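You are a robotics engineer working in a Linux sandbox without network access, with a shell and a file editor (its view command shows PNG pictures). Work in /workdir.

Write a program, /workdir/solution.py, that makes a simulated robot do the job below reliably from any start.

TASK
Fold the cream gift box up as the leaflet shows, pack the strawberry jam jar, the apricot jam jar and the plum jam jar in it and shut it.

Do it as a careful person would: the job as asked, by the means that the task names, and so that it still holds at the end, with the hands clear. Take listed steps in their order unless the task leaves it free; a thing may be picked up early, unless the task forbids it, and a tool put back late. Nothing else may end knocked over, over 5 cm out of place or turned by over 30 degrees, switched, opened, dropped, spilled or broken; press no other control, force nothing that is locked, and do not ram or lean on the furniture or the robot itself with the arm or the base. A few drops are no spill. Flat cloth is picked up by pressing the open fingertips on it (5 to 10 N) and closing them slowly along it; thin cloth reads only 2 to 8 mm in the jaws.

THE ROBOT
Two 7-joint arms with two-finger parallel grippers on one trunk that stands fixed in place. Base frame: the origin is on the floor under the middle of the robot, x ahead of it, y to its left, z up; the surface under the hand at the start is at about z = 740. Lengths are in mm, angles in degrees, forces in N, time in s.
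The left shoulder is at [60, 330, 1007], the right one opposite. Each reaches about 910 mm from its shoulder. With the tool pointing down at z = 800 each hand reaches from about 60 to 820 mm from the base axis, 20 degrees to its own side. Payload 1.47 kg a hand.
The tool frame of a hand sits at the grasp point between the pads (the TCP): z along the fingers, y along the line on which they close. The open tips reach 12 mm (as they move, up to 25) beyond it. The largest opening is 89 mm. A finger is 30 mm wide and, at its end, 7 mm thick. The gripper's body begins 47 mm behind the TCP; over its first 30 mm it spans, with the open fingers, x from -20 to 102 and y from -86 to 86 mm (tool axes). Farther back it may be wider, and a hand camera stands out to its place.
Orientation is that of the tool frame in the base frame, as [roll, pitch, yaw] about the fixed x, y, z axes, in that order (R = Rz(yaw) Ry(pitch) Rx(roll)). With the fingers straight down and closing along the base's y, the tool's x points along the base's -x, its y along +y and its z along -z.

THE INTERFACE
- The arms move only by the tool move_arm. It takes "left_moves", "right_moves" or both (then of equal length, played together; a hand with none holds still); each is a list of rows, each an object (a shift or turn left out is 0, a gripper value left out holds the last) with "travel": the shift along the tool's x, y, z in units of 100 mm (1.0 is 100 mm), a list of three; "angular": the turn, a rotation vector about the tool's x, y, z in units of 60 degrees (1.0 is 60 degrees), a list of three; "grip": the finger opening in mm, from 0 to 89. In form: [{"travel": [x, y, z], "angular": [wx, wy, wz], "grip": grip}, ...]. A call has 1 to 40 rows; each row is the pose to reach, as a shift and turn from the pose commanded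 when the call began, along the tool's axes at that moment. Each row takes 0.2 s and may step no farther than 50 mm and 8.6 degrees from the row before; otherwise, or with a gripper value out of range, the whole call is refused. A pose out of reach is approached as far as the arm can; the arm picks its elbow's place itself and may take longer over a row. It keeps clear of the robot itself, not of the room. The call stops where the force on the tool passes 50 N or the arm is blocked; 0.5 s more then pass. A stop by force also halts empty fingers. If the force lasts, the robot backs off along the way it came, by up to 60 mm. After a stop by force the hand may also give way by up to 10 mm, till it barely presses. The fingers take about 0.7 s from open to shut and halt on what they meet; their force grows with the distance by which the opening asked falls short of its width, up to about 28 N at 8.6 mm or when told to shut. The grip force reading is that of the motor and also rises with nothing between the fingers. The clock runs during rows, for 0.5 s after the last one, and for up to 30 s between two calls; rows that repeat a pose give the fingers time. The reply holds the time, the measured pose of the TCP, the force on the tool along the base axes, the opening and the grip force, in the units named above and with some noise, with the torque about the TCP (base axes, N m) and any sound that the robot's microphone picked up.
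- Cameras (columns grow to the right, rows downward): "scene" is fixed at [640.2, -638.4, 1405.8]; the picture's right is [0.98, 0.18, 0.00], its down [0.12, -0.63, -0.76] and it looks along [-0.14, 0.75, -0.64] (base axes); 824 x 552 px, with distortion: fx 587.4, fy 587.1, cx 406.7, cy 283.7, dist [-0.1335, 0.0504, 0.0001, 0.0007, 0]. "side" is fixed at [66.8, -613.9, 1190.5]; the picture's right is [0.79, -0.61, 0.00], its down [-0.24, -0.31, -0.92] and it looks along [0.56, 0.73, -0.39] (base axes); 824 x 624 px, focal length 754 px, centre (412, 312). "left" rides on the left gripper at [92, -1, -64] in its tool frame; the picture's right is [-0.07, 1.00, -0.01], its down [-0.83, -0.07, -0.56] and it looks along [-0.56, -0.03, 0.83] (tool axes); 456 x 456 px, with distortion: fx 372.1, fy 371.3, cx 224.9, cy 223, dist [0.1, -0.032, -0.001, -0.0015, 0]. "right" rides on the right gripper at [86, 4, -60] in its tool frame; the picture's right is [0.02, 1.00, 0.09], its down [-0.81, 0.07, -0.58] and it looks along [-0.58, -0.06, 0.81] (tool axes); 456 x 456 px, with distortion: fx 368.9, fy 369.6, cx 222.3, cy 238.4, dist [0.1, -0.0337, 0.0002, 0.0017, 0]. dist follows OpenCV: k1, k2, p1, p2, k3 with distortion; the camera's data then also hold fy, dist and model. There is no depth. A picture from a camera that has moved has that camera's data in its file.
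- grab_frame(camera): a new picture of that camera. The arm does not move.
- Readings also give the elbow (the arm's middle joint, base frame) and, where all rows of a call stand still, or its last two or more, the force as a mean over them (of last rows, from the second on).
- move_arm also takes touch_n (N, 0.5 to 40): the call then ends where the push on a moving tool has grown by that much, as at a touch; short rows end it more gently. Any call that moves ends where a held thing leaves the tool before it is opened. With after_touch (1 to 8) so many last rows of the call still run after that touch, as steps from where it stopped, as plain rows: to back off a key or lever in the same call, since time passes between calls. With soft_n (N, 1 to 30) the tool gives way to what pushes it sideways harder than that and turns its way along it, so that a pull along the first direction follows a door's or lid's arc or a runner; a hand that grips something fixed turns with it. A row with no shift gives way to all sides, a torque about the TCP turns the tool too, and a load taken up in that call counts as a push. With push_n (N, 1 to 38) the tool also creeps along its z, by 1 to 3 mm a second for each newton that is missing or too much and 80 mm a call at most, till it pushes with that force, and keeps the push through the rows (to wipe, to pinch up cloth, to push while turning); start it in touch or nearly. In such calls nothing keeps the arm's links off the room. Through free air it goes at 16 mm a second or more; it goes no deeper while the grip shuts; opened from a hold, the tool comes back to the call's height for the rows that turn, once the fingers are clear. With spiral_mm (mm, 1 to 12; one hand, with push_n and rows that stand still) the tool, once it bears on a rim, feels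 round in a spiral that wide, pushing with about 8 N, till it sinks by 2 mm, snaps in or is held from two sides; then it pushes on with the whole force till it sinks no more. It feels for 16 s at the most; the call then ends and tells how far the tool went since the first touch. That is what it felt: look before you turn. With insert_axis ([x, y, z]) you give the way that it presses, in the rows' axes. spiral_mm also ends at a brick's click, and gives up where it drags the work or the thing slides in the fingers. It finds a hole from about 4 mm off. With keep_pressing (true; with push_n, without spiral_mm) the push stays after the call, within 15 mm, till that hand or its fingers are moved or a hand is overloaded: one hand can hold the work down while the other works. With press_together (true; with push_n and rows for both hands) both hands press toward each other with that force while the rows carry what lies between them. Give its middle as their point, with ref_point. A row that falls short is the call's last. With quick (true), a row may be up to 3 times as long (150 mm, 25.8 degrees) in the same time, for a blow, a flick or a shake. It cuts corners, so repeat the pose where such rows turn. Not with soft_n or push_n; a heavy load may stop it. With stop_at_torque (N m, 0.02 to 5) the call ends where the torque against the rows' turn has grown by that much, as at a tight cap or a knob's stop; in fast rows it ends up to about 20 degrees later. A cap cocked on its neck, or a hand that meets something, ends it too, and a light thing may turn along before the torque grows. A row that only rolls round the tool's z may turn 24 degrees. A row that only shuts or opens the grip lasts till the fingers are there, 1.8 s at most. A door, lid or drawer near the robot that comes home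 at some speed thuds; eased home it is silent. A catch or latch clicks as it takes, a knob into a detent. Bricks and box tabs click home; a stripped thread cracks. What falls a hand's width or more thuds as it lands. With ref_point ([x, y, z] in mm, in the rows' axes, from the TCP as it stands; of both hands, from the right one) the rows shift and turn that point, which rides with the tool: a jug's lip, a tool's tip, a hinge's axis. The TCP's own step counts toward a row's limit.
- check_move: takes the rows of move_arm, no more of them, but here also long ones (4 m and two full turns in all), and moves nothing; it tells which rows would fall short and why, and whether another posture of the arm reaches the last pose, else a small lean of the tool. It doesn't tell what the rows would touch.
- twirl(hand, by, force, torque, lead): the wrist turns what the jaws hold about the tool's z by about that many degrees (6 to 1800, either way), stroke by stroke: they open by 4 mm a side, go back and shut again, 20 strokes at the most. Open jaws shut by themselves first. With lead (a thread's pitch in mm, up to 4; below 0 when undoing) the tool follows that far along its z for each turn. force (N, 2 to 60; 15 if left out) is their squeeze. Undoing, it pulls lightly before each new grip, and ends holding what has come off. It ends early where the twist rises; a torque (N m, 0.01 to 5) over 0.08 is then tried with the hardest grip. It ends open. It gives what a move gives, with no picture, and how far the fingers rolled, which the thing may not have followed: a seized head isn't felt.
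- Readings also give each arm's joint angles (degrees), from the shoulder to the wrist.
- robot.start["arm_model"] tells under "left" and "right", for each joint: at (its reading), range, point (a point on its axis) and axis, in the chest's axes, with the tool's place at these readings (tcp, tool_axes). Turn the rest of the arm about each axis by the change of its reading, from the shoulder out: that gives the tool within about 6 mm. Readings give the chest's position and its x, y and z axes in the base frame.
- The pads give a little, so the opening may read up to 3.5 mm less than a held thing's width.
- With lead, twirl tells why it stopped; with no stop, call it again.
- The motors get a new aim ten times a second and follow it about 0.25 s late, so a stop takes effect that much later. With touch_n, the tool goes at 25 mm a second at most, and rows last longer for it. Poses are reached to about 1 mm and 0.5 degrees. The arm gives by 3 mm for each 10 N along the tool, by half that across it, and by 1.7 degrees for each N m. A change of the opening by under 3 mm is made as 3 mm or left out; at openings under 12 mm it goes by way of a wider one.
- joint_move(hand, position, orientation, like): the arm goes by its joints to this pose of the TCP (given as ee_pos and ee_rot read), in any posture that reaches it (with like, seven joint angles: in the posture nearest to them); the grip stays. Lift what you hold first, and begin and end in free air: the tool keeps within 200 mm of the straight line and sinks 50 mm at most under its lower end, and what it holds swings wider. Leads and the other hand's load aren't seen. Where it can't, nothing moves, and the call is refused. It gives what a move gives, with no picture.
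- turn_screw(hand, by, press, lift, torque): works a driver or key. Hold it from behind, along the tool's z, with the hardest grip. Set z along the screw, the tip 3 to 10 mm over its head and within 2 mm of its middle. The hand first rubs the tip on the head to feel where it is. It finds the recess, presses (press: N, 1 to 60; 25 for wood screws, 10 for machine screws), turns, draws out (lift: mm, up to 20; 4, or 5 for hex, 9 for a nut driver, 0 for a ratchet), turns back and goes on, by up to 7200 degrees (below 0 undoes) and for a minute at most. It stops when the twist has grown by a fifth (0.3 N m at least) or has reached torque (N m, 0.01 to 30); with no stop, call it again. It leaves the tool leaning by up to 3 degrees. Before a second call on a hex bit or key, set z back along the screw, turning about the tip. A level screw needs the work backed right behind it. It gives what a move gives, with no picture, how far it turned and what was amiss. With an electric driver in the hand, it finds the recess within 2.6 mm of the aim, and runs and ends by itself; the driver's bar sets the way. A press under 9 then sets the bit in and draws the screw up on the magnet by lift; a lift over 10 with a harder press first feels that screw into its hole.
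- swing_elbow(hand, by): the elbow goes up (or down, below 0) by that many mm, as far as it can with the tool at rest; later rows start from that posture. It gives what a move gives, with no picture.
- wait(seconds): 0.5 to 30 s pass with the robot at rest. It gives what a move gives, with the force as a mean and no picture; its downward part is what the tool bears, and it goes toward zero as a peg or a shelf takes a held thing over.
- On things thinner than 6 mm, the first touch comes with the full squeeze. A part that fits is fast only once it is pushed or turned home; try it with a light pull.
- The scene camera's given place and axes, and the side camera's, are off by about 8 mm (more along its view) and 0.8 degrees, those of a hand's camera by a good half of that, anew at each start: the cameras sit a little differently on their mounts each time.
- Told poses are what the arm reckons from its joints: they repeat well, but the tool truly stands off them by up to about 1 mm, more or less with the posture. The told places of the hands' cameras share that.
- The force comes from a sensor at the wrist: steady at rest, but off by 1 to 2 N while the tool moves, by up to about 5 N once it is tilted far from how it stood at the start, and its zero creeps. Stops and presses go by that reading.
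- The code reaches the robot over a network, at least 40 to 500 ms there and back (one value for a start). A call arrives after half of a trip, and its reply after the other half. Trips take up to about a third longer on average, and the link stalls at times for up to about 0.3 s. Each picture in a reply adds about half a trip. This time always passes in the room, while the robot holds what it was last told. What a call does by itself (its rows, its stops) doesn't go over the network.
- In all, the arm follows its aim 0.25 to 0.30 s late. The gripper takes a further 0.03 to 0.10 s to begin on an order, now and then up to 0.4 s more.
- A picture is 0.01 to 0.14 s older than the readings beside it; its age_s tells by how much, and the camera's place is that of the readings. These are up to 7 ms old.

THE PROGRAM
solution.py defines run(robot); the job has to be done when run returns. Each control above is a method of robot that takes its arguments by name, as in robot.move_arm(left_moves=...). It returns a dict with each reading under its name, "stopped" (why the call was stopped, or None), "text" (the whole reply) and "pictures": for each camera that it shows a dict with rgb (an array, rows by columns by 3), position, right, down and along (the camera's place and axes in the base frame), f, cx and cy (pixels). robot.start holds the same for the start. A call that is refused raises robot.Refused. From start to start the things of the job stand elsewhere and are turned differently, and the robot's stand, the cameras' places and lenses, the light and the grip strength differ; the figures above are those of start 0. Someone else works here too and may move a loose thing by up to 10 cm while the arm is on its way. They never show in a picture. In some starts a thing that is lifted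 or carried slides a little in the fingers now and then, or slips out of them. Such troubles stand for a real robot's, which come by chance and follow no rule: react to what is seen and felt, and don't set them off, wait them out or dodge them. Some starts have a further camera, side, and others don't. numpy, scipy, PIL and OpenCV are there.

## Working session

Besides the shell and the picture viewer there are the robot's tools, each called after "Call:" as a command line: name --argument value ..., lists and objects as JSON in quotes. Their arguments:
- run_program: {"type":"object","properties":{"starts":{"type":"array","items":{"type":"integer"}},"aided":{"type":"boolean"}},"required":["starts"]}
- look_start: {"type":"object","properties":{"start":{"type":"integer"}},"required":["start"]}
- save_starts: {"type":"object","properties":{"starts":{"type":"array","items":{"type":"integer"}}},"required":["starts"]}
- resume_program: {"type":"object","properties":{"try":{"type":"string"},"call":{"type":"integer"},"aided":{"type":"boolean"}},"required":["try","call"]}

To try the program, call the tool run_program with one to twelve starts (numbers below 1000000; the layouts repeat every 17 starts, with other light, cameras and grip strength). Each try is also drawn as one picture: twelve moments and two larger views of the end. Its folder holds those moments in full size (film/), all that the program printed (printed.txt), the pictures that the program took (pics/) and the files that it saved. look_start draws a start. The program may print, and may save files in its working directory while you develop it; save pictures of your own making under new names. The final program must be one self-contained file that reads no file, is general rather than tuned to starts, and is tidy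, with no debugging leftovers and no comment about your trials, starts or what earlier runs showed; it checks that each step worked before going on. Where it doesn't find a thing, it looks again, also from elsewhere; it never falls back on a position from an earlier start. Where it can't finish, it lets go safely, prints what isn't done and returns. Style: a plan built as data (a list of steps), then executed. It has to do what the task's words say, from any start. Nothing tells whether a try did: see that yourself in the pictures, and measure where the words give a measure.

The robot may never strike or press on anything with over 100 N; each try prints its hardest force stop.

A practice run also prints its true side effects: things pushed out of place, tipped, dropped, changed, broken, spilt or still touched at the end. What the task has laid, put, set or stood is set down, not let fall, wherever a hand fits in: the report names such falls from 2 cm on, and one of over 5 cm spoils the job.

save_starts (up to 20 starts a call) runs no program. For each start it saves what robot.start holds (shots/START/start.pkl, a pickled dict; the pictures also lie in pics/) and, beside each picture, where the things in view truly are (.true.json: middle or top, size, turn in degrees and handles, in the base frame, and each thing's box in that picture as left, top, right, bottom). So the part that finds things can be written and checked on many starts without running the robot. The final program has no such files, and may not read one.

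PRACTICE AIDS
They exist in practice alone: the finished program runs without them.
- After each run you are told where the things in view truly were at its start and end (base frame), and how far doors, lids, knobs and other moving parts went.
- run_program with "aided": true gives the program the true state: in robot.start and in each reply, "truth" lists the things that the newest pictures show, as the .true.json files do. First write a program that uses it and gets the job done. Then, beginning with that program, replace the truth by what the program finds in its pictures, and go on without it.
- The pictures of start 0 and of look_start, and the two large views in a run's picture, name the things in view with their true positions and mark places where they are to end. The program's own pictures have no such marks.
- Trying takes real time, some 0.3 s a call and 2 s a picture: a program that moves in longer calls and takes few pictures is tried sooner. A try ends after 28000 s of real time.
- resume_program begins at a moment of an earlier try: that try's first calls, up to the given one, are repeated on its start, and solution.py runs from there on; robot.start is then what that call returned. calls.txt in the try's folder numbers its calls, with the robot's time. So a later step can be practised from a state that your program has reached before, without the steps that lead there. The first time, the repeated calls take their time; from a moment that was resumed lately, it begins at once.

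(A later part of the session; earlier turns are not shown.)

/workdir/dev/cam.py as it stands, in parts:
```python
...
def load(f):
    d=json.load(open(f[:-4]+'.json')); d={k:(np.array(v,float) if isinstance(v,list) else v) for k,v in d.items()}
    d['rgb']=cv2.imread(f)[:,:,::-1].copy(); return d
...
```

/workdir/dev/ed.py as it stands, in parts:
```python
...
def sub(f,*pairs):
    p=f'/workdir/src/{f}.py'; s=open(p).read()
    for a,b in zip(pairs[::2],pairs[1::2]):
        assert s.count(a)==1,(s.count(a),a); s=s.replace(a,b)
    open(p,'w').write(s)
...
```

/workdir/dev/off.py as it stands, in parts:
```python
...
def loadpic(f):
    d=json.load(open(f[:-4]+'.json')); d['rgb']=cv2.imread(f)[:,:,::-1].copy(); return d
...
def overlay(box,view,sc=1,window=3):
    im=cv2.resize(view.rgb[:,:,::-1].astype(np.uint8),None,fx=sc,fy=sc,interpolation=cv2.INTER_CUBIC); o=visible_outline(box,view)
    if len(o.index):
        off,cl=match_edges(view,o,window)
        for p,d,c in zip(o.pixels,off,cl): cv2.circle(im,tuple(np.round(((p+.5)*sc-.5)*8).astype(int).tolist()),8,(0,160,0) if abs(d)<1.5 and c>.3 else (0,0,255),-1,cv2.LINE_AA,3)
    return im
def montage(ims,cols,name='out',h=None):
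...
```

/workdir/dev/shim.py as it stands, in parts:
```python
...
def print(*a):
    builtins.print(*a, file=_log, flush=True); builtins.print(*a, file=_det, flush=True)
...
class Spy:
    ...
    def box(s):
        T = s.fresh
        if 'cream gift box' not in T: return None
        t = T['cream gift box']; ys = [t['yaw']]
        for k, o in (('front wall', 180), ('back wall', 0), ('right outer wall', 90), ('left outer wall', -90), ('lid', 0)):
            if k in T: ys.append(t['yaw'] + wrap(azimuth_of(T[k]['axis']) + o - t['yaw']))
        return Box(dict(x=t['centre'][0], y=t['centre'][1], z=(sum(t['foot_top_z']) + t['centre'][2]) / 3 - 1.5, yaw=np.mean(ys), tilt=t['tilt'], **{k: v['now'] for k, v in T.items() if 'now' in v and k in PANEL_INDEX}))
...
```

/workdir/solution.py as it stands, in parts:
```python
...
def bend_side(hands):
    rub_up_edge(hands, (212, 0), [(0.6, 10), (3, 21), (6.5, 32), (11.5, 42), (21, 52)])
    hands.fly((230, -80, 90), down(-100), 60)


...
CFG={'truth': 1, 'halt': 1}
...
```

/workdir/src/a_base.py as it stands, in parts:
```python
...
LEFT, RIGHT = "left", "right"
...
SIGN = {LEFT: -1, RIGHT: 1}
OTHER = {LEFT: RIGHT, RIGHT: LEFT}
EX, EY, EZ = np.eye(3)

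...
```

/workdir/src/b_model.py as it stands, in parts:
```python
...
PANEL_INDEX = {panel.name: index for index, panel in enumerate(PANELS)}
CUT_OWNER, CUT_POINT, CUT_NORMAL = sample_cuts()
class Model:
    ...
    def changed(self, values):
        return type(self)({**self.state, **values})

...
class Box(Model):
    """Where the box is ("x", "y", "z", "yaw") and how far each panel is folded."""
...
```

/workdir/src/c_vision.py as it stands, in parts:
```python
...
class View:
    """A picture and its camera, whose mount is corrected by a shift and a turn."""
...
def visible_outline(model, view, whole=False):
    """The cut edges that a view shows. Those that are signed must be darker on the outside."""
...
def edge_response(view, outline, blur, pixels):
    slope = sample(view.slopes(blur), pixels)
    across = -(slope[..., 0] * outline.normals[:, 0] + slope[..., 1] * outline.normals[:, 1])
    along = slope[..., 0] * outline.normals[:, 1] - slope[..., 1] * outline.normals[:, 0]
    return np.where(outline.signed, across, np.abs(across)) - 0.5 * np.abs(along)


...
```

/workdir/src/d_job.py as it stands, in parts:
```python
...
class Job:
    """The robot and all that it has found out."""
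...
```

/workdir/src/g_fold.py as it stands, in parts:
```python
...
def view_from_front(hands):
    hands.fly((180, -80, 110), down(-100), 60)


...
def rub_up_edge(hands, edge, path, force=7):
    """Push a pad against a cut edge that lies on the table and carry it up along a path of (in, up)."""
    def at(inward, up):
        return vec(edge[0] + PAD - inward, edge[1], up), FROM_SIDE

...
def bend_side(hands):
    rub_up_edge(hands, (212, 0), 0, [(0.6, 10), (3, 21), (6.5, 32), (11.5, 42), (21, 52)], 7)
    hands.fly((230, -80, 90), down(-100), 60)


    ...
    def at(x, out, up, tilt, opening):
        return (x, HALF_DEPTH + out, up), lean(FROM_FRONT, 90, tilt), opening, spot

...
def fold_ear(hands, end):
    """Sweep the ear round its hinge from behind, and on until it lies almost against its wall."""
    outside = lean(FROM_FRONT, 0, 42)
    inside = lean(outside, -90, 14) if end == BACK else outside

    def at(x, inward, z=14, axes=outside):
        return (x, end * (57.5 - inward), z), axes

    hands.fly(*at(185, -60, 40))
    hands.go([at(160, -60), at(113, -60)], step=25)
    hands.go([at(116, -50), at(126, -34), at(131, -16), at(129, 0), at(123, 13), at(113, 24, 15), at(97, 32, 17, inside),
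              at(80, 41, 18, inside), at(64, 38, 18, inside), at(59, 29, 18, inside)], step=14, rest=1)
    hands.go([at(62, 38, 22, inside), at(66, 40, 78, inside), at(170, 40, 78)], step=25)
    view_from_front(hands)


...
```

```bash
cd /workdir && cat dev/mk.py dev/shim.py dev/lg.sh dev/d.sh dev/ed.py dev/mont.py; sed -n 1,200p dev/off.py; ls dev runs | head -150
```

```text
"""mk.py [final] | [key=value ...] [resume=runs/X:step]"""
import sys, glob, pickle, base64, zlib, py_compile
src=''.join(open(f).read() for f in sorted(glob.glob('/workdir/src/[a-z]_*.py')))
if sys.argv[1:]!=['final']:
    cfg=dict(a.split('=') for a in sys.argv[1:]); res=None; extra=cfg.pop('extra',None)
    if 'resume' in cfg:
        d,st=cfg.pop('resume').split(':'); d=glob.glob(f'/workdir/runs/{d}*')[0]; S=pickle.load(open(d+'/state.pkl','rb'))
        n=int(st); print('resume',d,'call',n,'step',S['steps'][n][0])
        res=base64.b64encode(zlib.compress(pickle.dumps(dict(state=S['steps'][n],table=S['table'],start=S['start'],n=n)))).decode()
    src+=f"\nCFG={ {k:int(v) for k,v in cfg.items()} }\nRESUME={res!r}\n"+open('/workdir/dev/shim.py').read()+(open(f'/workdir/dev/{extra}.py').read() if extra else '')
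open('/workdir/solution.py','w').write(src); py_compile.compile('/workdir/solution.py',doraise=True)


# ======================= dev shim
import pickle, builtins, time, traceback, os
np.set_printoptions(precision=1, suppress=True, linewidth=220)
_log = open('log.txt', 'w'); _det = open('detail.txt', 'w')
def print(*a):
    builtins.print(*a, file=_log, flush=True); builtins.print(*a, file=_det, flush=True)
def short(k): return ''.join(w[0] for w in k.split())
class Spy:
    def __init__(s, robot):
        s.r = robot; s.start = robot.start; s.Refused = robot.Refused; s.n = 0; s.npic = 0; s.T = {}; s.fresh = {}; s.job = None; s.note(robot.start)
    def note(s, rep):
        tr = rep.get('truth') or []
        for t in tr['things'] if isinstance(tr, dict) else tr:
            s.T[t['name'].replace('cream gift box ', '')] = s.fresh[t['name'].replace('cream gift box ', '')] = t
    def box(s):
        T = s.fresh
        if 'cream gift box' not in T: return None
        t = T['cream gift box']; ys = [t['yaw']]
        for k, o in (('front wall', 180), ('back wall', 0), ('right outer wall', 90), ('left outer wall', -90), ('lid', 0)):
            if k in T: ys.append(t['yaw'] + wrap(azimuth_of(T[k]['axis']) + o - t['yaw']))
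        return Box(dict(x=t['centre'][0], y=t['centre'][1], z=(sum(t['foot_top_z']) + t['centre'][2]) / 3 - 1.5, yaw=np.mean(ys), tilt=t['tilt'], **{k: v['now'] for k, v in T.items() if 'now' in v and k in PANEL_INDEX}))
    def __getattr__(s, name):
        def call(**kw):
            rep = getattr(s.r, name)(**kw); s.n += 1
            if name == 'grab_frame': s.npic += 1; rep['pictures'][kw['camera']]['call'] = s.n
            else: s.fresh = {}
            s.note(rep)
            if name != 'grab_frame' and s.job:
                job = s.job; job.rig.reply = rep; out = f"  [{s.n}] {rep['time']:.0f}"
                for h in HANDS:
                    H = Hands(job, h); mv = '*' if h + '_moves' in kw else ' '
                    out += f" |{mv}{h[0]} {H.tip() if job.box else job.rig.pose(h).position} F{H.force() if job.box else ''} g{rep[h + '_grip_width']}"
                b = s.box()
                if b: out += ' ' + ' '.join(f"{short(k)}={v:.0f}" for k, v in sorted(b.state.items()) if k in PANEL_INDEX and abs(v) > 1.5) + ' @%d,%d,%d/%.1f/%d' % (b['x'], b['y'], b['z'], b['yaw'], b['tilt'])
                builtins.print(re.sub(' +', ' ', out), file=_det, flush=True)
                if name == 'joint_move': builtins.print('   JM', vec(*s.trace[-1][1][kw['hand']][0]) if s.trace else '', vec(*rep[kw['hand'] + '_joint angles']), file=_det)
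                if rep['left_elbow'][1] > 350 and 'left_moves' in kw: print('   !! elbow', s.n, rep['left_elbow'])
                if any(rep[h + '_joint angles'][5] < 3 and h + '_moves' in kw for h in HANDS): print('   !! J6', s.n)
                s.trace.append((s.n, {h: (rep[h + '_joint angles'], rep[h + '_elbow'], rep[h + '_ee_pos'], rep[h + '_ee_rot'], rep[h + '_grip_width']) for h in HANDS}))
                for k, v in rep.items():
                    if not k.startswith(('left_', 'right_', 'chest', 'text', 'time', 'truth', 'pictures', 'arm_model', 'stopped in row', 'stops so far'))  and (k, str(v)) not in s.said and 'joints allow' not in k and v:
                        if 'so far' in k: s.said.add((k, str(v)))
                        if 'blocked' in str(v): print('   joints', rep['left_joint angles'], rep['left_elbow'], rep['right_joint angles'])
                        quiet = k == 'stopped' and ('changed by as' in v or 'held thing' in v)
                        builtins.print('   !!', s.n, k, v, file=_det, flush=True) if quiet else print('   !!', s.n, k[:150], str(v)[:150])
            return rep
        return call
    trace = []; said = set()
_locate = Job.locate; LOCS = []
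def pose4(b): return vec(b['x'], b['y'], b['z'], b['yaw'])
def compare(job, keys=()):
    t = job.robot.box(); b = job.box
    out = ' '.join(f"{short(k)}={b[k]:.0f}" + (f"({t[k]:.0f})" if t and k in t.state else '') for k in PANEL_INDEX if k in keys or t and k in t.state and abs(t[k] - b[k]) > 5)
    return (f"err{wrap(pose4(b) - pose4(t))} " if t else f"{pose4(b)} ") + out
def locate(self, views, expected=None, unsure=(), **kw):
    prior = self.box.state; t0 = time.time(); _locate(self, views, expected, unsure, **kw); t = self.robot.box(); n, a = agreement(self.box, views)
    LOCS.append(dict(step=self.stepname, prior=prior, expected=expected, unsure=list(unsure), truth=t and t.state, got=self.box.state, views=[(v.camera, v.picture.get('call'), v.spheres, v.mount.copy()) for v in views]))
    pickle.dump(LOCS, open('locs.pkl', 'wb'))
    print(re.sub(' +', ' ', f"     loc {n} {a:.2f} {compare(self, unsure)}"))
    if CFG.get('truth') and t: self.box = self.box.changed({k: v for k, v in t.state.items() if k in PANEL_INDEX and abs(v - self.box[k]) > 4 or k in ('x', 'y', 'yaw') and abs(wrap(v - self.box[k])) > 2})
Job.locate = locate
PLAN0 = list(PLAN); _take = take_step; SAVED = {}
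def take_step(job, step):
    i = [s is step for s in PLAN0].index(True); job.stepname = step.name
    SAVED[job.robot.n] = (i, dict(box=job.box and job.box.state, work=job.work_place and job.work_place.state, jars=[j.state for j in job.jars], packed=[j.state for j in job.packed], presses=dict(job.presses), mounts={k: v.copy() for k, v in job.mounts.items()}, aim={h: tuple(p) for h, p in job.rig.aim.items()}))
    pickle.dump(dict(steps=SAVED, table=job.table and job.table.__dict__, start={k: v for k, v in job.start0.items() if k in ('arm_model', 'chest position')}, trace=Spy.trace), open('state.pkl', 'wb'))
    if i >= CFG.get('stop', 99): raise SystemExit
    print(f"{i} [{job.robot.n}] t={job.rig.reply['time']:.0f} {step.name}")
    try: _take(job, step)
    except Setback as e:
        print('   SETBACK', str(e)[:200])
        if CFG.get('halt'): job.look(); raise SystemExit
        raise
    if step.action in (survey, calibrate): print('    ', compare(job), 'work', pose4(job.work_place), 'jars', *[j.origin[:2].round() for j in job.jars])
_init = Job.__init__
def init(self, robot):
    global FIRST
    spy = Spy(robot); self.start0 = robot.start
    if RESUME:
        import base64, zlib
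        R = pickle.loads(zlib.decompress(base64.b64decode(RESUME))); i, S = R['state']; self.start0 = R['start']
        spy.start = {**robot.start, **R['start'], 'pictures': S['mounts']}
        if 'left_ee_pos' not in robot.start: spy.start = {**robot.wait(seconds=.5), **R['start'], 'pictures': S['mounts']}; R['n'] += 1
        _init(self, spy); spy.n = R['n']
        self.mounts = S['mounts']; self.box = Box(S['box']); self.work_place = Box(S['work']); self.jars = [Jar(j) for j in S['jars']]; self.packed = [Jar(j) for j in S['packed']]; self.presses = S['presses']
        self.table = Table.__new__(Table); self.table.__dict__.update(R['table']); self.rig.aim = {h: Pose(*p) for h, p in S['aim'].items()}
        del PLAN[:CFG.get('first', i)]
    else: _init(self, spy)
    spy.job = self
Job.__init__ = init
_run = run
def run(robot):
    try: _run(robot); print('END')
    except SystemExit: print('HALT')
    except Exception: print(traceback.format_exc()[-1200:])
    S = pickle.load(open('state.pkl', 'rb')); S['trace'] = Spy.trace; pickle.dump(S, open('state.pkl', 'wb'))
# lg.sh run tail
cd /workdir; for d in runs/$1*; do echo "== $d"; tail -n ${2:-200} $d/log.txt | cut -c1-${3:-230}; done; date
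# d.sh run from to
cd /workdir; awk -v a=$2 -v b=$3 '{ if (match($0,/^ \[[0-9]+\]/)) n=substr($0,3,RLENGTH-3)+0; if (n>=a && n<=b) print }' runs/$1*/detail.txt | sed 's/\.[0-9]\b//g; s/\. / /g; s/\.\]/]/g; s/  */ /g; s/\[ /[/g' | cut -c1-${4:-170}
import re
def sub(f,*pairs):
    p=f'/workdir/src/{f}.py'; s=open(p).read()
    for a,b in zip(pairs[::2],pairs[1::2]):
        assert s.count(a)==1,(s.count(a),a); s=s.replace(a,b)
    open(p,'w').write(s)
def redef(f,name,new):
    """replace a top-level def or a method"""
    p=f'/workdir/src/{f}.py'; L=open(p).read().split('\n')
    ix=[i for i,l in enumerate(L) if re.match(rf'(    )?def {name}\(',l)]; assert len(ix)==1,(name,ix); i=ix[0]; ind=len(L[i])-len(L[i].lstrip()); j=i+1
    while j<len(L) and (not L[j].strip() or len(L[j])-len(L[j].lstrip())>ind): j+=1
    if new.strip():
        while not L[j-1].strip(): j-=1
    L[i:j]=new.strip('\n').split('\n') if new.strip() else []; open(p,'w').write('\n'.join(L))
import sys, cv2, numpy as np
# mont.py out cols scale files...
out, cols, sc = sys.argv[1], int(sys.argv[2]), float(sys.argv[3])
ims=[]
for f in sys.argv[4:]:
    crop=None
    if ':' in f: f,c=f.split(':'); crop=list(map(int,c.split(',')))
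    im=cv2.imread(f)
    if crop: im=im[crop[1]:crop[3],crop[0]:crop[2]]
    im=cv2.resize(im,None,fx=sc,fy=sc,interpolation=cv2.INTER_CUBIC if sc>1 else cv2.INTER_AREA)
    cv2.putText(im,f.split('/')[-1][:-4],(3,14),0,.5,(0,255,255),1); ims.append(im)
h=max(i.shape[0] for i in ims); w=max(i.shape[1] for i in ims)
rows=-(-len(ims)//cols); M=np.zeros((rows*h,cols*w,3),np.uint8)
for k,i in enumerate(ims): M[k//cols*h:k//cols*h+i.shape[0],k%cols*w:k%cols*w+i.shape[1]]=i
cv2.imwrite('/workdir/dev/v/'+out+'.png',M)
"""offline helpers"""
import glob, json, pickle, time, sys, os
src=''.join(open(f).read() for f in sorted(glob.glob('/workdir/src/[a-z]_*.py')))
exec(compile(src,'all','exec'))
np.set_printoptions(precision=2,suppress=True,linewidth=200)
def loadpic(f):
    d=json.load(open(f[:-4]+'.json')); d['rgb']=cv2.imread(f)[:,:,::-1].copy(); return d
class FakeRobot:
    def __init__(s,start): s.start=start
def startof(i): return pickle.load(open(f'/workdir/shots/{i}/start.pkl','rb'))
def truthof(i):
    T={}
    for f in glob.glob(f'/workdir/shots/{i}/pics/*.true.json'):
        d=json.load(open(f)); d=d['things'] if isinstance(d,dict) else d
        for t in d: T[t['name']]=t
    return T
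def truebox(T):
    t=T['cream gift box']; ys=[]
    for k,o in (('front wall',180),('back wall',0),('right outer wall',90),('left outer wall',-90),('lid',0)):
        if 'cream gift box '+k in T:
            a=T['cream gift box '+k]['axis']; ys.append(t['yaw']+wrap(azimuth_of(a)+o-t['yaw']))
    s=dict(x=t['centre'][0],y=t['centre'][1],z=(sum(t['foot_top_z'])+t['centre'][2])/3-1.5,yaw=np.mean(ys+[t['yaw']]))
    s.update({k[15:]:v['now'] for k,v in T.items() if 'now' in v and k.startswith('cream')}); return Box(s)
def survey46(i):
    st=startof(i); rig=Rig(FakeRobot(st),st); mounts={c:np.zeros(6) for c in ('left','right','scene','side')}; V=[]
    poses=((340,200,180),(470,190,90),(480,190,0),(330,330,-90)); k=0
    for f in sorted(glob.glob(f'/workdir/runs/046_start{i}/pics/*.png')):
        c=f[:-4].split('_')[-1]
        if '000_' in f: rig.reply=st
        else:
            x,y,az=poses[min(3,k//2)]; k+=1; r=dict(st)
            for h in HANDS:
                p,R=vec(x,-SIGN[h]*y,1060),down(az*SIGN[h]); r[h+'_ee_pos']=p; r[h+'_ee_rot']=Rotation.from_matrix(R).as_euler('xyz',degrees=True); r[h+'_joint angles']=rig.arms[h].inverse(p,R)[0]
            rig.reply=r
        V.append(View(c,loadpic(f),robot_spheres(rig,c),mounts[c]))
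    return V,mounts
def overlay(box,view,sc=1,window=3):
    im=cv2.resize(view.rgb[:,:,::-1].astype(np.uint8),None,fx=sc,fy=sc,interpolation=cv2.INTER_CUBIC); o=visible_outline(box,view)
    if len(o.index):
        off,cl=match_edges(view,o,window)
        for p,d,c in zip(o.pixels,off,cl): cv2.circle(im,tuple(np.round(((p+.5)*sc-.5)*8).astype(int).tolist()),8,(0,160,0) if abs(d)<1.5 and c>.3 else (0,0,255),-1,cv2.LINE_AA,3)
    return im
def montage(ims,cols,name='out',h=None):
    if h: ims=[cv2.resize(i,None,fx=h/i.shape[0],fy=h/i.shape[0],interpolation=cv2.INTER_AREA) for i in ims]
    rows=[ims[i:i+cols] for i in range(0,len(ims),cols)]
    W=max(sum(i.shape[1] for i in r) for r in rows); M=np.zeros((sum(max(i.shape[0] for i in r) for r in rows),W,3),np.uint8); y=0
    for r in rows:
        x=0
        for i in r: M[y:y+i.shape[0],x:x+i.shape[1]]=i; x+=i.shape[1]
        y+=max(i.shape[0] for i in r)
    cv2.imwrite(f'/workdir/dev/v/{name}.png',M)
def pose4(b): return vec(b['x'],b['y'],b['z'],b['yaw'])
def startviews(i):
    st=startof(i); rig=Rig(FakeRobot(st),st); M={c:np.zeros(6) for c in st['pictures']}
    return [View(c,p,robot_spheres(rig,c),M[c]) for c,p in st['pictures'].items()],M
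dev:
cam.py
d.sh
dedupe.py
e1.py
e2.py
e3.py
e4.py
e5.py
e6.py
ed.py
k2.py
k3.py
k4.py
kin.py
lay.pkl
lg.sh
lib0.py
log.sh
mk.py
mk.sh
mont.py
names.py
off.py
prim.py
s1.py
shim.py
t1.py
t10.py
t11.py
t12.py
t13.py
t2.py
t3.py
t4.py
t5.py
t6.py
t7.py
t8.py
t9.py
v
work.pkl
x1.py
x2.py

runs:
003_start0
004_start0
005_start0
006_start0
007_start0
008_start0
009_start0
010_start0
011_start0
012_start0
013_start0
014_start0
015_start0
016_start0
017_start0
018_start0
019_start0
020_start0
021_start0
022_start0
023_start0
024_start0
025_start0
026_start0
027_start0
028_start0
029_start0
030_start0
031_start0
032_start0
033_start0
034_start0
035_start0
036_start0
037_start0
038_start0
039_start0
040_start0
041_start0
042_start0
043_start0
044_start0
045_start0
046_start1
046_start10
046_start12
046_start13
046_start14
046_start15
046_start2
046_start3
046_start7
046_start8
047_start0
047_start6
048_start6
049_start6
050_start1
050_start6
051_start0
051_start1
051_start3
052_start0
053_start0
054_start0
055_start0
056_start0
```

```bash
cd /workdir && sh dev/lg.sh 056 40 220; cat dev/kin.py; ls runs/056_start0 runs/056_start0/pics
```

```text
== runs/056_start0
13 [214] t=337 let go of the left side
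   !! elbow 219 [62.0, 366.0, 1303.0]
 loc 625 0.80 err[0.6 0.3 0.1 0.3] bw=83(84) l=6(0)
14 [224] t=349 fold the left front ear in
 loc 684 0.89 err[ 0.6 0.4 0.1 -0.1] lfe=85(85)
15 [235] t=373 fold the left back ear in
 loc 681 0.85 err[ 0.8 -0.5 0.1 -0. ] lbe=15
   SETBACK the left back ear stands at 15 degrees
HALT
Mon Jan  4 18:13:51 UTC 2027
"""kinematic dry run of PLAN for given work places"""
from off import *
import off
np.set_printoptions(precision=0)
def track(K,j,p,R):
    j=j.copy(); free=[0,1,3,4,5,6]
    for _ in range(12):
        tcp,tool,pts,sp=K.forward(j)
        e=np.r_[p-tcp,300*Rotation.from_matrix(R@tool.T).as_rotvec()]
        if np.linalg.norm(e)<.5: break
        J=np.vstack([np.cross(sp,tcp-pts).T,300*sp.T])[:,free]
        s=np.degrees(np.linalg.solve(J.T@J+30*np.eye(6),J.T@e)); j[free]+=s*min(1,15/np.abs(s).max())
    return j,np.linalg.norm(e),pts
def balls(pts,p,R,g):
    B=[(*q,48) for q in np.linspace(pts[3],pts[4],5)]+[(*q,50) for q in np.linspace(pts[4],pts[6],3)]
    B+=[(*(p+R@vec(*a[:3])),a[3]) for a in ((0,0,-85,45),(90,0,-80,25),(0,g/2+25,-45,20),(0,-g/2-25,-45,20),(0,0,-247,45))]
    return np.array(B)
class Sim:
    def __init__(s,st):
        s.start=st; s.K={h:Kinematics(st,h) for h in HANDS}; s.P={}; s.j={}; s.B={}; s.log=[]
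        for h in HANDS:
            p,R=vec(500,-SIGN[h]*200,1060),down(SIGN[h]*-90); s.P[h]=(p,R,89); s.j[h]=s.K[h].inverse(p,R)[0]; s.B[h]=balls(s.K[h].forward(s.j[h])[2],p,R,89)
        s.start={**st,**s.rep()}
    def rep(s):
        r={'stopped':None}
        for h in HANDS:
            p,R,g=s.P[h]; r.update({h+'_ee_pos':p,h+'_ee_rot':Rotation.from_matrix(R).as_euler('xyz',degrees=True),h+'_grip_width':max(g,9),h+'_joint angles':s.j[h],h+'_force':np.zeros(3)})
        return r
    def wait(s,**k): return s.rep()
    def move_arm(s,**k):
        hs=[h for h in HANDS if h+'_moves' in k]; P0=dict(s.P)
        for i in range(len(k[hs[0]+'_moves'])):
            for h in hs:
                r=k[h+'_moves'][i]; p0,R0,_=P0[h]; p=p0+R0@vec(*r['travel'])*100; R=R0@Rotation.from_rotvec(vec(*r['angular'])*60,degrees=True).as_matrix()
                s.P[h]=(p,R,r['grip']); s.j[h],e,pts=track(s.K[h],s.j[h],p,R); s.B[h]=balls(pts,p,R,r['grip']); w=p-247*R[:,2]-s.K[h].shoulder
                a,b=s.B[LEFT],s.B[RIGHT]; gap=(np.linalg.norm(a[:,None,:3]-b[:,:3],axis=2)-a[:,None,3]-b[:,3]).min()
                s.log.append((h,*s.j[h],e,np.linalg.norm(pts[4]-s.K[h].shoulder)+e,np.linalg.norm((pts[4]-s.K[h].shoulder)[:2]),gap))
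        return s.rep()
def touch(self,point,axes,opening=0,spot=(0,0,0),**k): self.go([(point,axes,opening,spot)]); return point[2]
Hands.touch=touch; Job.look=lambda *a,**k:[]; Job.find_jar_again=lambda s,j,v:j; Carry.holds=lambda s:True
Job.locate=lambda s,v,e=None,*a,**k:setattr(s,'box',s.box.changed(e or {}))
def dry(work,first=3,only=None,table=None,jars=None,box=None):
    sim=Sim(startof(0)); job=Job(sim); job.box=job.work_place=Box(dict(zip(('x','y','z','yaw'),work))); out={}
    if table: job.table,job.jars,job.box=table,list(jars),box
    for i,st in enumerate(PLAN):
        if i<first or st.action is pack_jar and not table or only and i not in only: continue
        sim.log=[]
        try: st.action(Hands(job,*st.hands),*st.arguments)
        except Setback as e: print(i,e)
        job.locate([],st.folds)
        for h in HANDS:
            L=np.array([l[1:] for l in sim.log if l[0]==h])
            if len(L): out[i,h]=dict(j5=np.abs(L[:,4]).max(),j6=-L[:,5].min(),j7=np.abs(L[:,6]).max(),far=L[:,8].max(),near=-L[:,9].min(),gap=-L[:,10].min(),L=L)
            sim.j[h]=sim.K[h].inverse(*sim.P[h][:2])[0]; job.rig.reply=sim.rep()
    return out
LIM=dict(j5=150,j6=-12,j7=170,far=630,near=-150,gap=-15)
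def report(res,everything=False):
    for key in sorted({k for r in res.values() for k in r}):
        t=''
        for q,lim in LIM.items():
            bad=sorted([(r[key][q],n) for n,r in res.items() if key in r and r[key][q]>lim],reverse=True)
            if bad: t+=f' {q}:'+','.join(f'{v*np.sign(lim):.0f}@{n}' for v,n in bad[:5])+(f'+{len(bad)-5}' if len(bad)>5 else '')
        if t: print(key[0],key[1][0],PLAN[key[0]].action.__name__,t)
if __name__=='__main__':
    W=pickle.load(open('/workdir/dev/work.pkl','rb')); only=[int(a) for a in sys.argv[1:]]
    report({i:dry(w,only=only) for i,w in W.items() if i in (0,1,2,5,7,10,12,13,14,15,16)})
runs/056_start0:
calls.txt
detail.txt
film
film.png
locs.pkl
log.txt
pics
printed.txt
solution.py
state.pkl

runs/056_start0/pics:
259_scene.json
259_scene.png
260_right.json
260_right.png
261_left.json
261_left.png
262_side.json
262_side.png
271_scene.json
271_scene.png
272_right.json
272_right.png
273_left.json
273_left.png
274_side.json
274_side.png
282_scene.json
282_scene.png
283_right.json
283_right.png
284_left.json
284_left.png
285_side.json
285_side.png
287_scene.json
287_scene.png
288_right.json
288_right.png
289_left.json
289_left.png
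290_side.json
290_side.png
```

```bash
cd /workdir && python3 dev/mont.py out 2 0.8 runs/056_start0/pics/282_scene.png runs/056_start0/pics/285_side.png runs/056_start0/pics/283_right.png runs/056_start0/pics/284_left.png
```

```text
(no output)
```

View /workdir/dev/v/out.png

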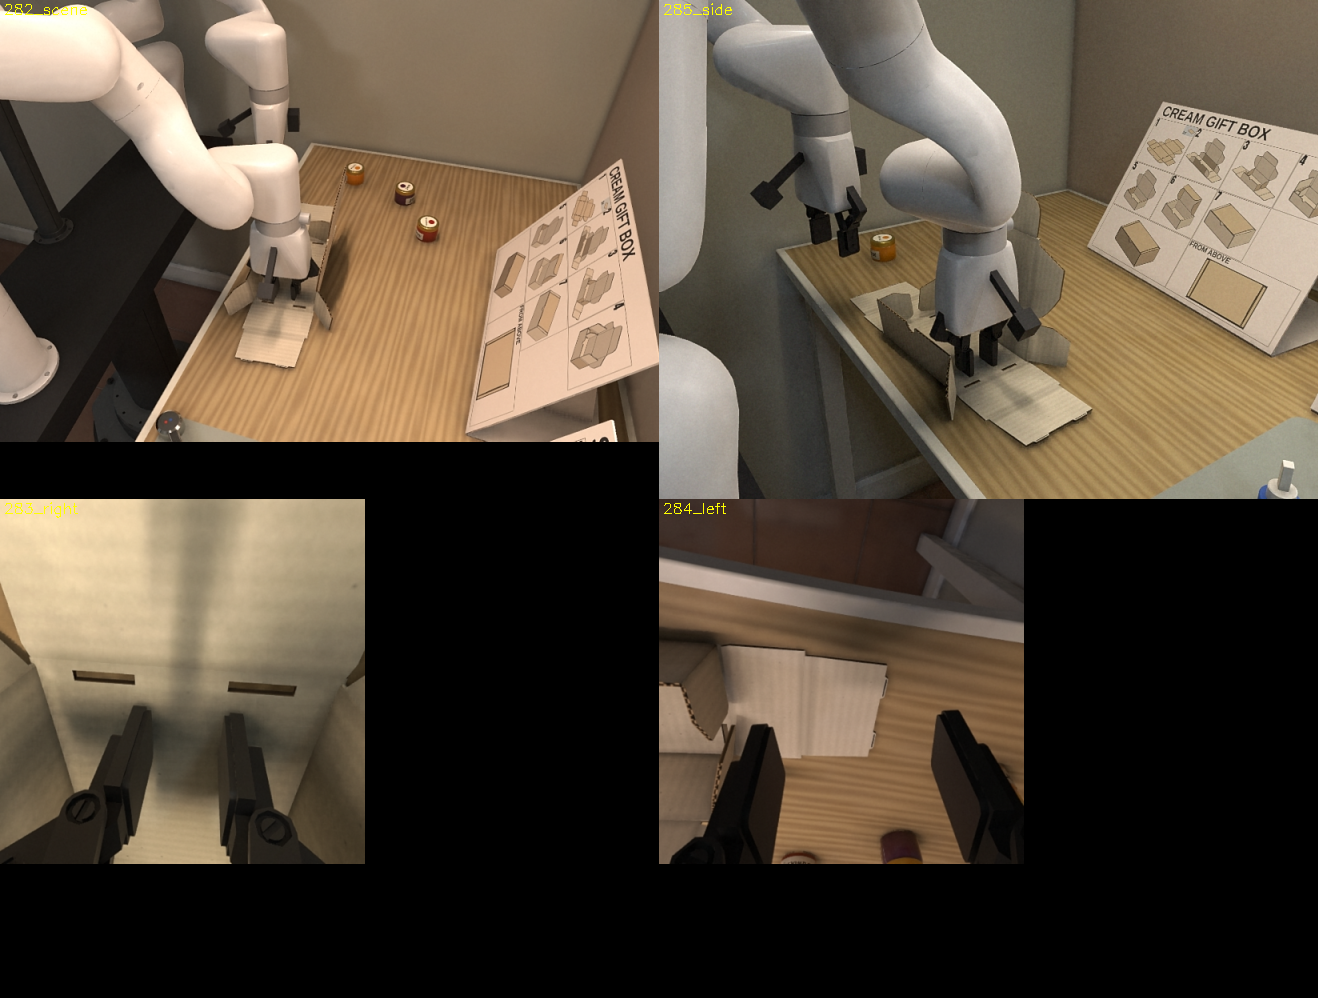

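```bash
cd /workdir && cat > /tmp/e.py <<'EOF'
import sys; sys.path.insert(0,'/workdir/dev')
from ed import *
sub('g_fold','''at(66, 40, 78, inside), at(170, 40, 78)], step=25)
    view_from_front(hands)''','''at(66, 40, 78, inside), ((165, -20, 85), outside)], step=25)''')
sub('a_base','OTHER = {LEFT: RIGHT, RIGHT: LEFT}\n','')
sub('g_fold','rub_up_edge(hands, (212, 0), 0, [(0.6, 10), (3, 21), (6.5, 32), (11.5, 42), (21, 52)], 7)','rub_up_edge(hands, (212, 0), [(0.6, 10), (3, 21), (6.5, 32), (11.5, 42), (21, 52)])')
EOF
python3 /tmp/e.py && python3 dev/mk.py truth=1 halt=1 resume=056_start0:235
```

```text
resume /workdir/runs/056_start0 call 235 step 15
```

Call:
resume_program --try "runs/056_start0" --call 235 --aided true

```text
start 0: the program ran to its end; ended at 397 s after 14 calls; force stops 0; side effects: jam box is still touched; picture: runs/057_start0/film.png
truly, at the start (base frame, mm): cream gift box middle [449.0, -71.0, 742.0], turned -92.0 degrees; strawberry jam jar middle [682.0, 112.0, 760.0], turned -90.0 degrees; cream gift box inside top [453.0, -71.0, 743.0], turned -92.0 degrees; apricot jam jar middle [536.0, 233.0, 760.0], turned -123.0 degrees; plum jam jar middle [613.0, 230.0, 760.0], turned 74.0 degrees; cream gift box right outer wall middle [444.0, -194.0, 742.0], turned to -0.0 degrees (shut 90.0, open 0.0); cream gift box right wall top middle [443.0, -226.0, 742.0], turned to 0.0 degrees (shut 90.0, open 0.0); cream gift box right front ear middle [360.0, -183.0, 742.0], turned to -0.0 degrees (shut 90.0, open 0.0); cream gift box right back ear middle [528.0, -189.0, 742.0], turned to 0.0 degrees (shut 90.0, open 0.0); cream gift box front wall middle [364.0, -68.0, 742.0], turned to 0.0 degrees (shut 90.0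, open 0.0); cream gift box back wall middle [534.0, -75.0, 742.0], turned to -0.0 degrees (shut 90.0, open 0.0); cream gift box right inner wall middle [441.0, -258.0, 742.0], turned to 0.0 degrees (shut 90.0, open 0.0); cream gift box right lid wing middle [615.0, -181.0, 742.0], turned to 0.0 degrees (shut 90.0, open 0.0); cream gift box lid middle [618.0, -78.0, 742.0], turned to -0.0 degrees (shut 90.0, open 0.0); cream gift box left outer wall middle [454.0, 51.0, 742.0], turned to -0.0 degrees (shut 90.0, open 0.0); cream gift box left front ear middle [369.0, 47.0, 742.0], turned to -0.0 degrees (shut 90.0, open 0.0)
truly, at the end (base frame, mm): cream gift box middle [459.0, -15.0, 742.0], turned -90.0 degrees; strawberry jam jar middle [711.0, 139.0, 760.0], turned -87.0 degrees; cream gift box inside top [463.0, -15.0, 743.0], turned -90.0 degrees; apricot jam jar middle [532.0, 316.0, 760.0], turned -112.0 degrees; plum jam jar middle [657.0, 258.0, 760.0], turned 78.0 degrees; cream gift box right outer wall middle [459.0, -138.0, 742.0], turned to 0.0 degrees (shut 90.0, open 0.0); cream gift box front wall middle [399.0, -15.0, 770.0], turned to 83.1 degrees (shut 90.0, open 0.0); cream gift box right front ear middle [383.0, -124.0, 767.0], turned to -40.3 degrees (shut 90.0, open 0.0); cream gift box back wall middle [520.0, -15.0, 770.0], turned to 81.4 degrees (shut 90.0, open 0.0); cream gift box right back ear middle [536.0, -124.0, 766.0], turned to -42.0 degrees (shut 90.0, open 0.0); cream gift box right wall top middle [459.0, -170.0, 742.0], turned to 1.2 degrees (shut 90.0, open 0.0); cream gift box left inner wall middle [459.0, 171.0, 742.0], turned to 0.2 degrees (shut 90.0, open 0.0); cream gift box left wall top middle [459.0, 139.0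, 742.0], turned to 0.2 degrees (shut 90.0, open 0.0); cream gift box left front ear middle [424.0, 77.0, 772.0], turned to 85.0 degrees (shut 90.0, open 0.0); cream gift box left outer wall middle [459.0, 107.0, 742.0], turned to -0.0 degrees (shut 90.0, open 0.0); cream gift box left lid wing middle [532.0, 88.0, 854.0], turned to 0.0 degrees (shut 90.0, open 0.0)
truly, parts that move: cream gift box right outer wall turns from 90 (shut) to 0 (open) degrees: -0 at the start, -0 to -0 on the way, 0 at the end; cream gift box right wall top turns from 90 (shut) to 0 (open) degrees: 0 at the start, 0 to 1.2 on the way, 1.2 at the end; cream gift box right front ear turns from 90 (shut) to 0 (open) degrees: -0 at the start, -40.3 to -0 on the way, -40.3 at the end; cream gift box right back ear turns from 90 (shut) to 0 (open) degrees: 0 at the start, -42 to 0 on the way, -42 at the end; cream gift box front wall turns from 90 (shut) to 0 (open) degrees: 0 at the start, 0 to 95.7 on the way, 83.1 at the end; cream gift box back wall turns from 90 (shut) to 0 (open) degrees: -0 at the start, -0 to 83.6 on the way, 81.4 at the end; cream gift box right inner wall turns from 90 (shut) to 0 (open) degrees: 0 at the start, 0 to 1.3 on the way, 1.3 at the end; cream gift box right lid wing turns from 90 (shut) to 0 (open) degrees: 0 at the start, 0 to 0 on the way, 0 at the end
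```

```bash
cd /workdir && sh dev/lg.sh 057
```

```text
== runs/057_start0
15 [235] t=375 fold the left back ear in
 loc 687 0.85 err[ 0.6 -0.5 0.1 0. ] lbe=-18
   SETBACK the left back ear stands at -18 degrees
HALT
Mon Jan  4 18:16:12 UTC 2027
```

```bash
cd /workdir && cat >> dev/off.py <<'EOF'
def picfiles(run):
    """call number -> picture file"""
    out={}
    for l in open(run+'/calls.txt'):
        pass
    return out
def loclist(run):
    run=glob.glob(f'/workdir/runs/{run}*')[0]; L=pickle.load(open(run+'/locs.pkl','rb'))
    return run,L
EOF
tail -8 runs/057_start0/calls.txt | cut -c1-200; ls runs/057_start0/pics; python3 -c "
import pickle
for l in pickle.load(open('runs/057_start0/locs.pkl','rb')): print([(v[0],v[1]) for v in l['views']])"; cat runs/057_start0/pics/*_left.json | head -c 900; cat dev/t13.py | head -30
```

```text
242 391.4 s grab_frame
243 391.8 s grab_frame
244 392.3 s grab_frame
245 394.9 s wait
246 395.2 s grab_frame
247 395.6 s grab_frame
248 396.1 s grab_frame
249 396.5 s grab_frame
276_side.json
276_side.png
282_scene.json
282_scene.png
283_right.json
283_right.png
284_left.json
284_left.png
285_side.json
285_side.png
287_scene.json
287_scene.png
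288_right.json
288_right.png
289_left.json
289_left.png
290_side.json
290_side.png
[('scene', 241), ('right', 242), ('left', 243), ('side', 244)]
{"position": [347.2, 208.7, 893.0], "right": [0.0749, 0.7496, -0.6576], "down": [0.8261, 0.3228, 0.4619], "along": [0.5585, -0.5779, -0.5952], "f": 372.1, "cx": 224.9, "cy": 223.0, "fy": 371.3, "dist": [0.1, -0.032, -0.001, -0.0015, 0], "model": "radial", "age_s": 0.028}{"position": [347.2, 208.7, 893.0], "right": [0.0748, 0.7496, -0.6576], "down": [0.8261, 0.3228, 0.4619], "along": [0.5585, -0.5779, -0.5952], "f": 372.1, "cx": 224.9, "cy": 223.0, "fy": 371.3, "dist": [0.1, -0.032, -0.001, -0.0015, 0], "model": "radial", "age_s": 0.046}exec(open('/workdir/dev/off.py').read())
ims=[]
for i in (0,2,11,6):
    V,M=startviews(i); T=truebox(truthof(i))
    for c in M: aim_camera(T,V,c)
    v=[v for v in V if v.camera=='scene'][0]; v2=[v for v in V if v.camera=='side'][0]
    for vv,z in ((v,T['z']),(v,0)):
        g=level_grid(vec(300,500,z),360,2); rgb=sample(vv.rgb,vv.project(g))[::-1,::-1,::-1]; im=np.ascontiguousarray(np.clip(rgb*(1.3 if z else 3),0,255).astype(np.uint8))
        for y in (400,500,600): cv2.line(im,(180-(y-500)//2,0),(180-(y-500)//2,359),(0,255,255),1)
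        cv2.line(im,(0,300),(359,300),(0,255,0),1); cv2.putText(im,f'{i} z={z:.0f}',(3,15),0,.5,(255,255,255)); ims.append(im)
montage(ims,4)
```

```bash
cd /workdir && python3 - <<'EOF'
s=open('dev/off.py').read(); s=s[:s.index('def picfiles')]
s+='''def picfiles(run):
    calls=[int(l.split()[0]) for l in open(run+'/calls.txt') if 'grab_frame' in l]
    fs=sorted(glob.glob(run+'/pics/*.png'),key=lambda f:int(os.path.basename(f).split('_')[0]))
    return dict(zip(calls[::-1],fs[::-1]))
def locs(run):
    for d in sorted(glob.glob(f'/workdir/runs/{run}'+('' if 'start' in run else '*'))):
        if not os.path.exists(d+'/locs.pkl'): continue
        F=picfiles(d)
        for l in pickle.load(open(d+'/locs.pkl','rb')):
            l['run']=os.path.basename(d); l['V']=lambda l=l,F=F:[View(c,loadpic(F[n]),sp,m.copy()) for c,n,sp,m in l['views'] if F[n].endswith(c+'.png') or 1/0]
            yield l
'''
open('dev/off.py','w').write(s)
open('dev/ov.py','w').write('''"""ov.py run index [got|truth] [cams] [scale]"""
from off import *
l=list(locs(sys.argv[1]))[int(sys.argv[2])]; which=(sys.argv[3:] or ['got'])[0]; cams=(sys.argv[4:] or ['scene,side,left,right'])[0].split(','); sc=float((sys.argv[5:] or [1])[0])
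print(l['step']); V=[v for c in cams for v in l['V']() if v.camera==c]
montage([overlay(Box({**l['got'],**(l['truth'] if w=='truth' else {})}),v,sc) for w in which.split(',') for v in V],2)
''')
EOF
cd dev && python3 ov.py 057 0 got,truth left 1.4
```

```text
fold the left back ear in
```

View /workdir/dev/v/out.png

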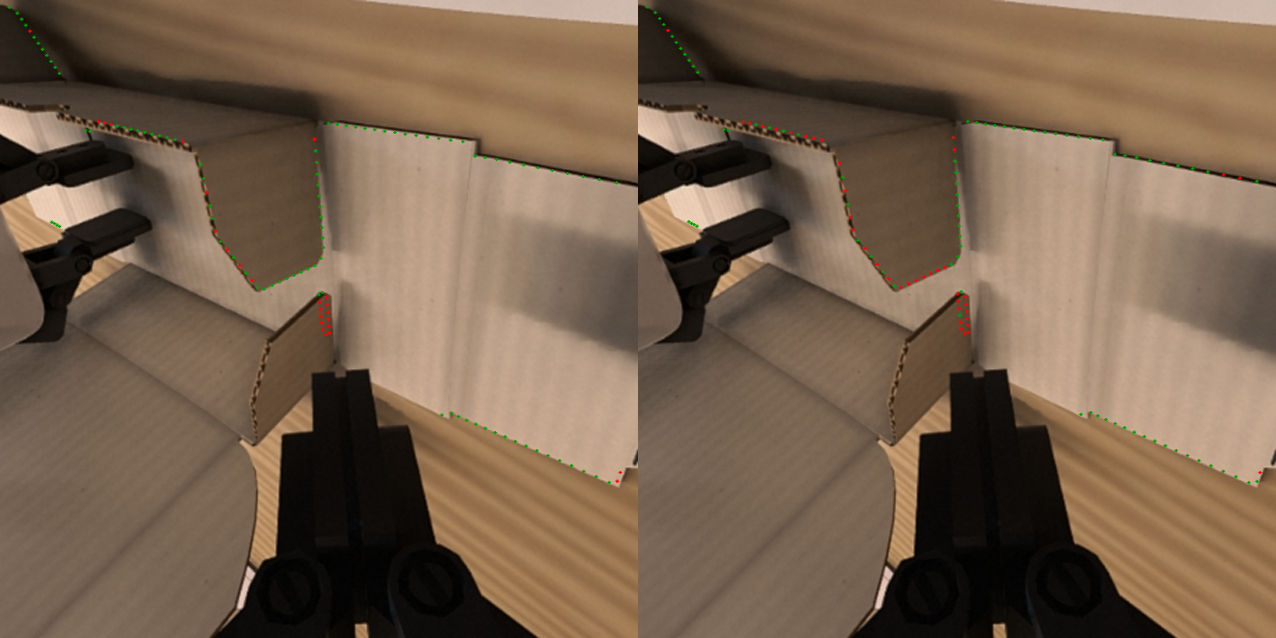

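```bash
cd /workdir/dev && cat > t14.py <<'EOF'
from off import *
l=list(locs(sys.argv[1]))[int(sys.argv[2])]; V=l['V'](); p=l['unsure'][int((sys.argv[3:] or [0])[0])]; box=Box(l['got'])
ends=Box(l['prior'])[p],l['expected'][p]
for a in np.arange(min(ends)-10,max(ends)+25,6):
    f=box.changed({p:a}); t=''
    for v in V:
        o=visible_outline(f,v); r=edge_response(v,o,1,o.pixels)-.1; own=CUT_OWNER[o.index]==PANEL_INDEX[p]
        t+=f' | {v.camera} {own.sum():2d} {r[own].sum():5.1f} {r[~own].sum():5.1f}'
    print(f'{a:4.0f}',t)
montage([overlay(box.changed({p:80}),V[2],1.4)],1)
EOF
python3 t14.py 057 0
```

```text
 -53  | scene 33  -3.1  74.6 | right  0   0.0  22.7 | left  0   0.0  37.7 | side  0   0.0 103.0
 -47  | scene 33  -3.2  74.6 | right  0   0.0  22.7 | left  0   0.0  37.7 | side  0   0.0 103.0
 -41  | scene 33   2.3  74.6 | right  0   0.0  22.7 | left  0   0.0  37.7 | side  0   0.0 103.0
 -35  | scene 33   1.8  74.6 | right  0   0.0  22.7 | left  0   0.0  37.7 | side  0   0.0 103.0
 -29  | scene 26   2.3  74.6 | right  0   0.0  22.7 | left  0   0.0  37.7 | side  0   0.0 103.0
 -23  | scene 26   2.2  74.6 | right  0   0.0  22.7 | left  0   0.0  37.7 | side  0   0.0 103.0
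 -17  | scene 26   4.3  74.6 | right  0   0.0  22.7 | left  0   0.0  37.7 | side  0   0.0 103.0
 -11  | scene 26   1.1  75.0 | right  0   0.0  22.7 | left  0   0.0  37.7 | side  0   0.0 103.0
  -5  | scene  0   0.0  75.8 | right  0   0.0  22.7 | left  0   0.0  37.7 | side  0   0.0 103.0
   1  | scene  0   0.0  76.3 | right  0   0.0  22.7 | left  0   0.0  37.7 | side  0   0.0 103.0
   7  | scene  0   0.0  76.3 | right  0   0.0  22.7 | left  2  -0.2  37.7 | side  8  -0.9 103.0
  13  | scene  0   0.0  76.3 | right  0   0.0  22.7 | left  3  -0.3  37.7 | side 12  -0.3 103.3
  19  | scene 16  -1.4  76.3 | right  0   0.0  22.7 | left  5  -0.3  37.7 | side 14  -0.4 104.0
  25  | scene 18  -1.3  76.3 | right  0   0.0  22.7 | left  7  -0.8  37.7 | side 16  -0.9 104.3
  31  | scene 20  -1.9  76.3 | right  0   0.0  22.7 | left 12  -1.4  37.7 | side 16   0.8 104.1
  37  | scene 29  -3.1  76.3 | right  0   0.0  22.7 | left 13  -1.3  37.7 | side 18   0.7 103.5
  43  | scene 24  -3.0  76.3 | right  0   0.0  22.7 | left 14  -1.9  37.7 | side 18  -0.5 103.5
  49  | scene 18  -2.0  76.3 | right  0   0.0  22.7 | left  0   0.0  37.7 | side 18  -1.5 103.0
  55  | scene 16  -2.5  76.3 | right  0   0.0  22.7 | left  0   0.0  37.7 | side 18  -1.2 103.0
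  61  | scene 15  -4.0  76.3 | right  0   0.0  22.7 | left  0   0.0  37.7 | side 18  -1.2 103.0
  67  | scene 15  -6.2  76.3 | right  0   0.0  22.7 | left 25  -1.9  38.2 | side 18  -1.2 103.0
  73  | scene 14  -5.3  76.3 | right  0   0.0  22.7 | left 26  -2.8  38.1 | side 17  -7.1 103.5
  79  | scene 14  -3.3  76.3 | right  0   0.0  22.7 | left 29   5.9  38.0 | side 17  -3.2 104.1
  85  | scene 14  -1.9  76.3 | right  0   0.0  22.7 | left 30  -7.0  38.3 | side 16   1.0 104.3
  91  | scene 13  -1.8  76.3 | right  0   0.0  22.7 | left 30  -5.5  38.1 | side 15  -2.2 104.3
  97  | scene 13  -1.0  76.3 | right  0   0.0  22.7 | left 31  -5.6  37.7 | side 13  -2.1 103.7
 103  | scene 12  -1.3  76.3 | right  0   0.0  22.7 | left 31  -5.1  37.7 | side 10  -0.9 103.0
```

View /workdir/dev/v/out.png

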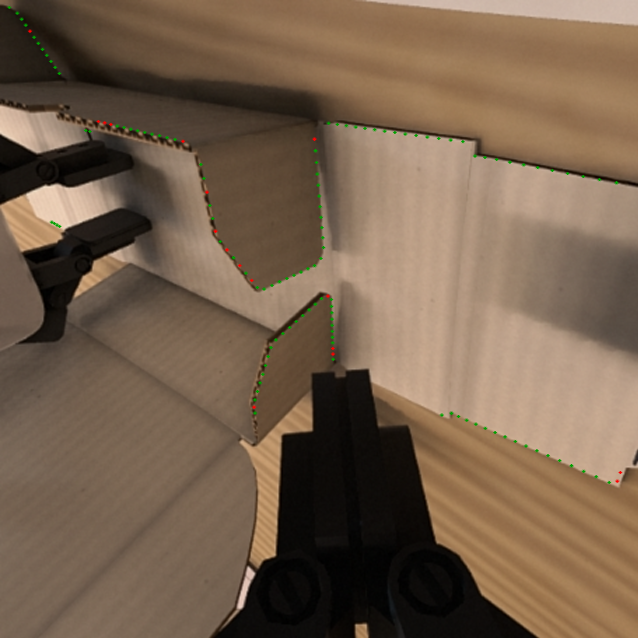

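```bash
cd /workdir && python3 - <<'EOF'
s=open('dev/shim.py').read()
s=s.replace("Job.locate = locate\n","""    if CFG.get('truth'): self.box = self.box.changed({k: expected[k] for k in unsure if not (t and k in t.state) and abs(self.box[k] - expected[k]) > 12})
Job.locate = locate\n""")
open('dev/shim.py','w').write(s)
EOF
python3 dev/mk.py truth=1 halt=1 resume=056_start0:235
```

```text
resume /workdir/runs/056_start0 call 235 step 15
```

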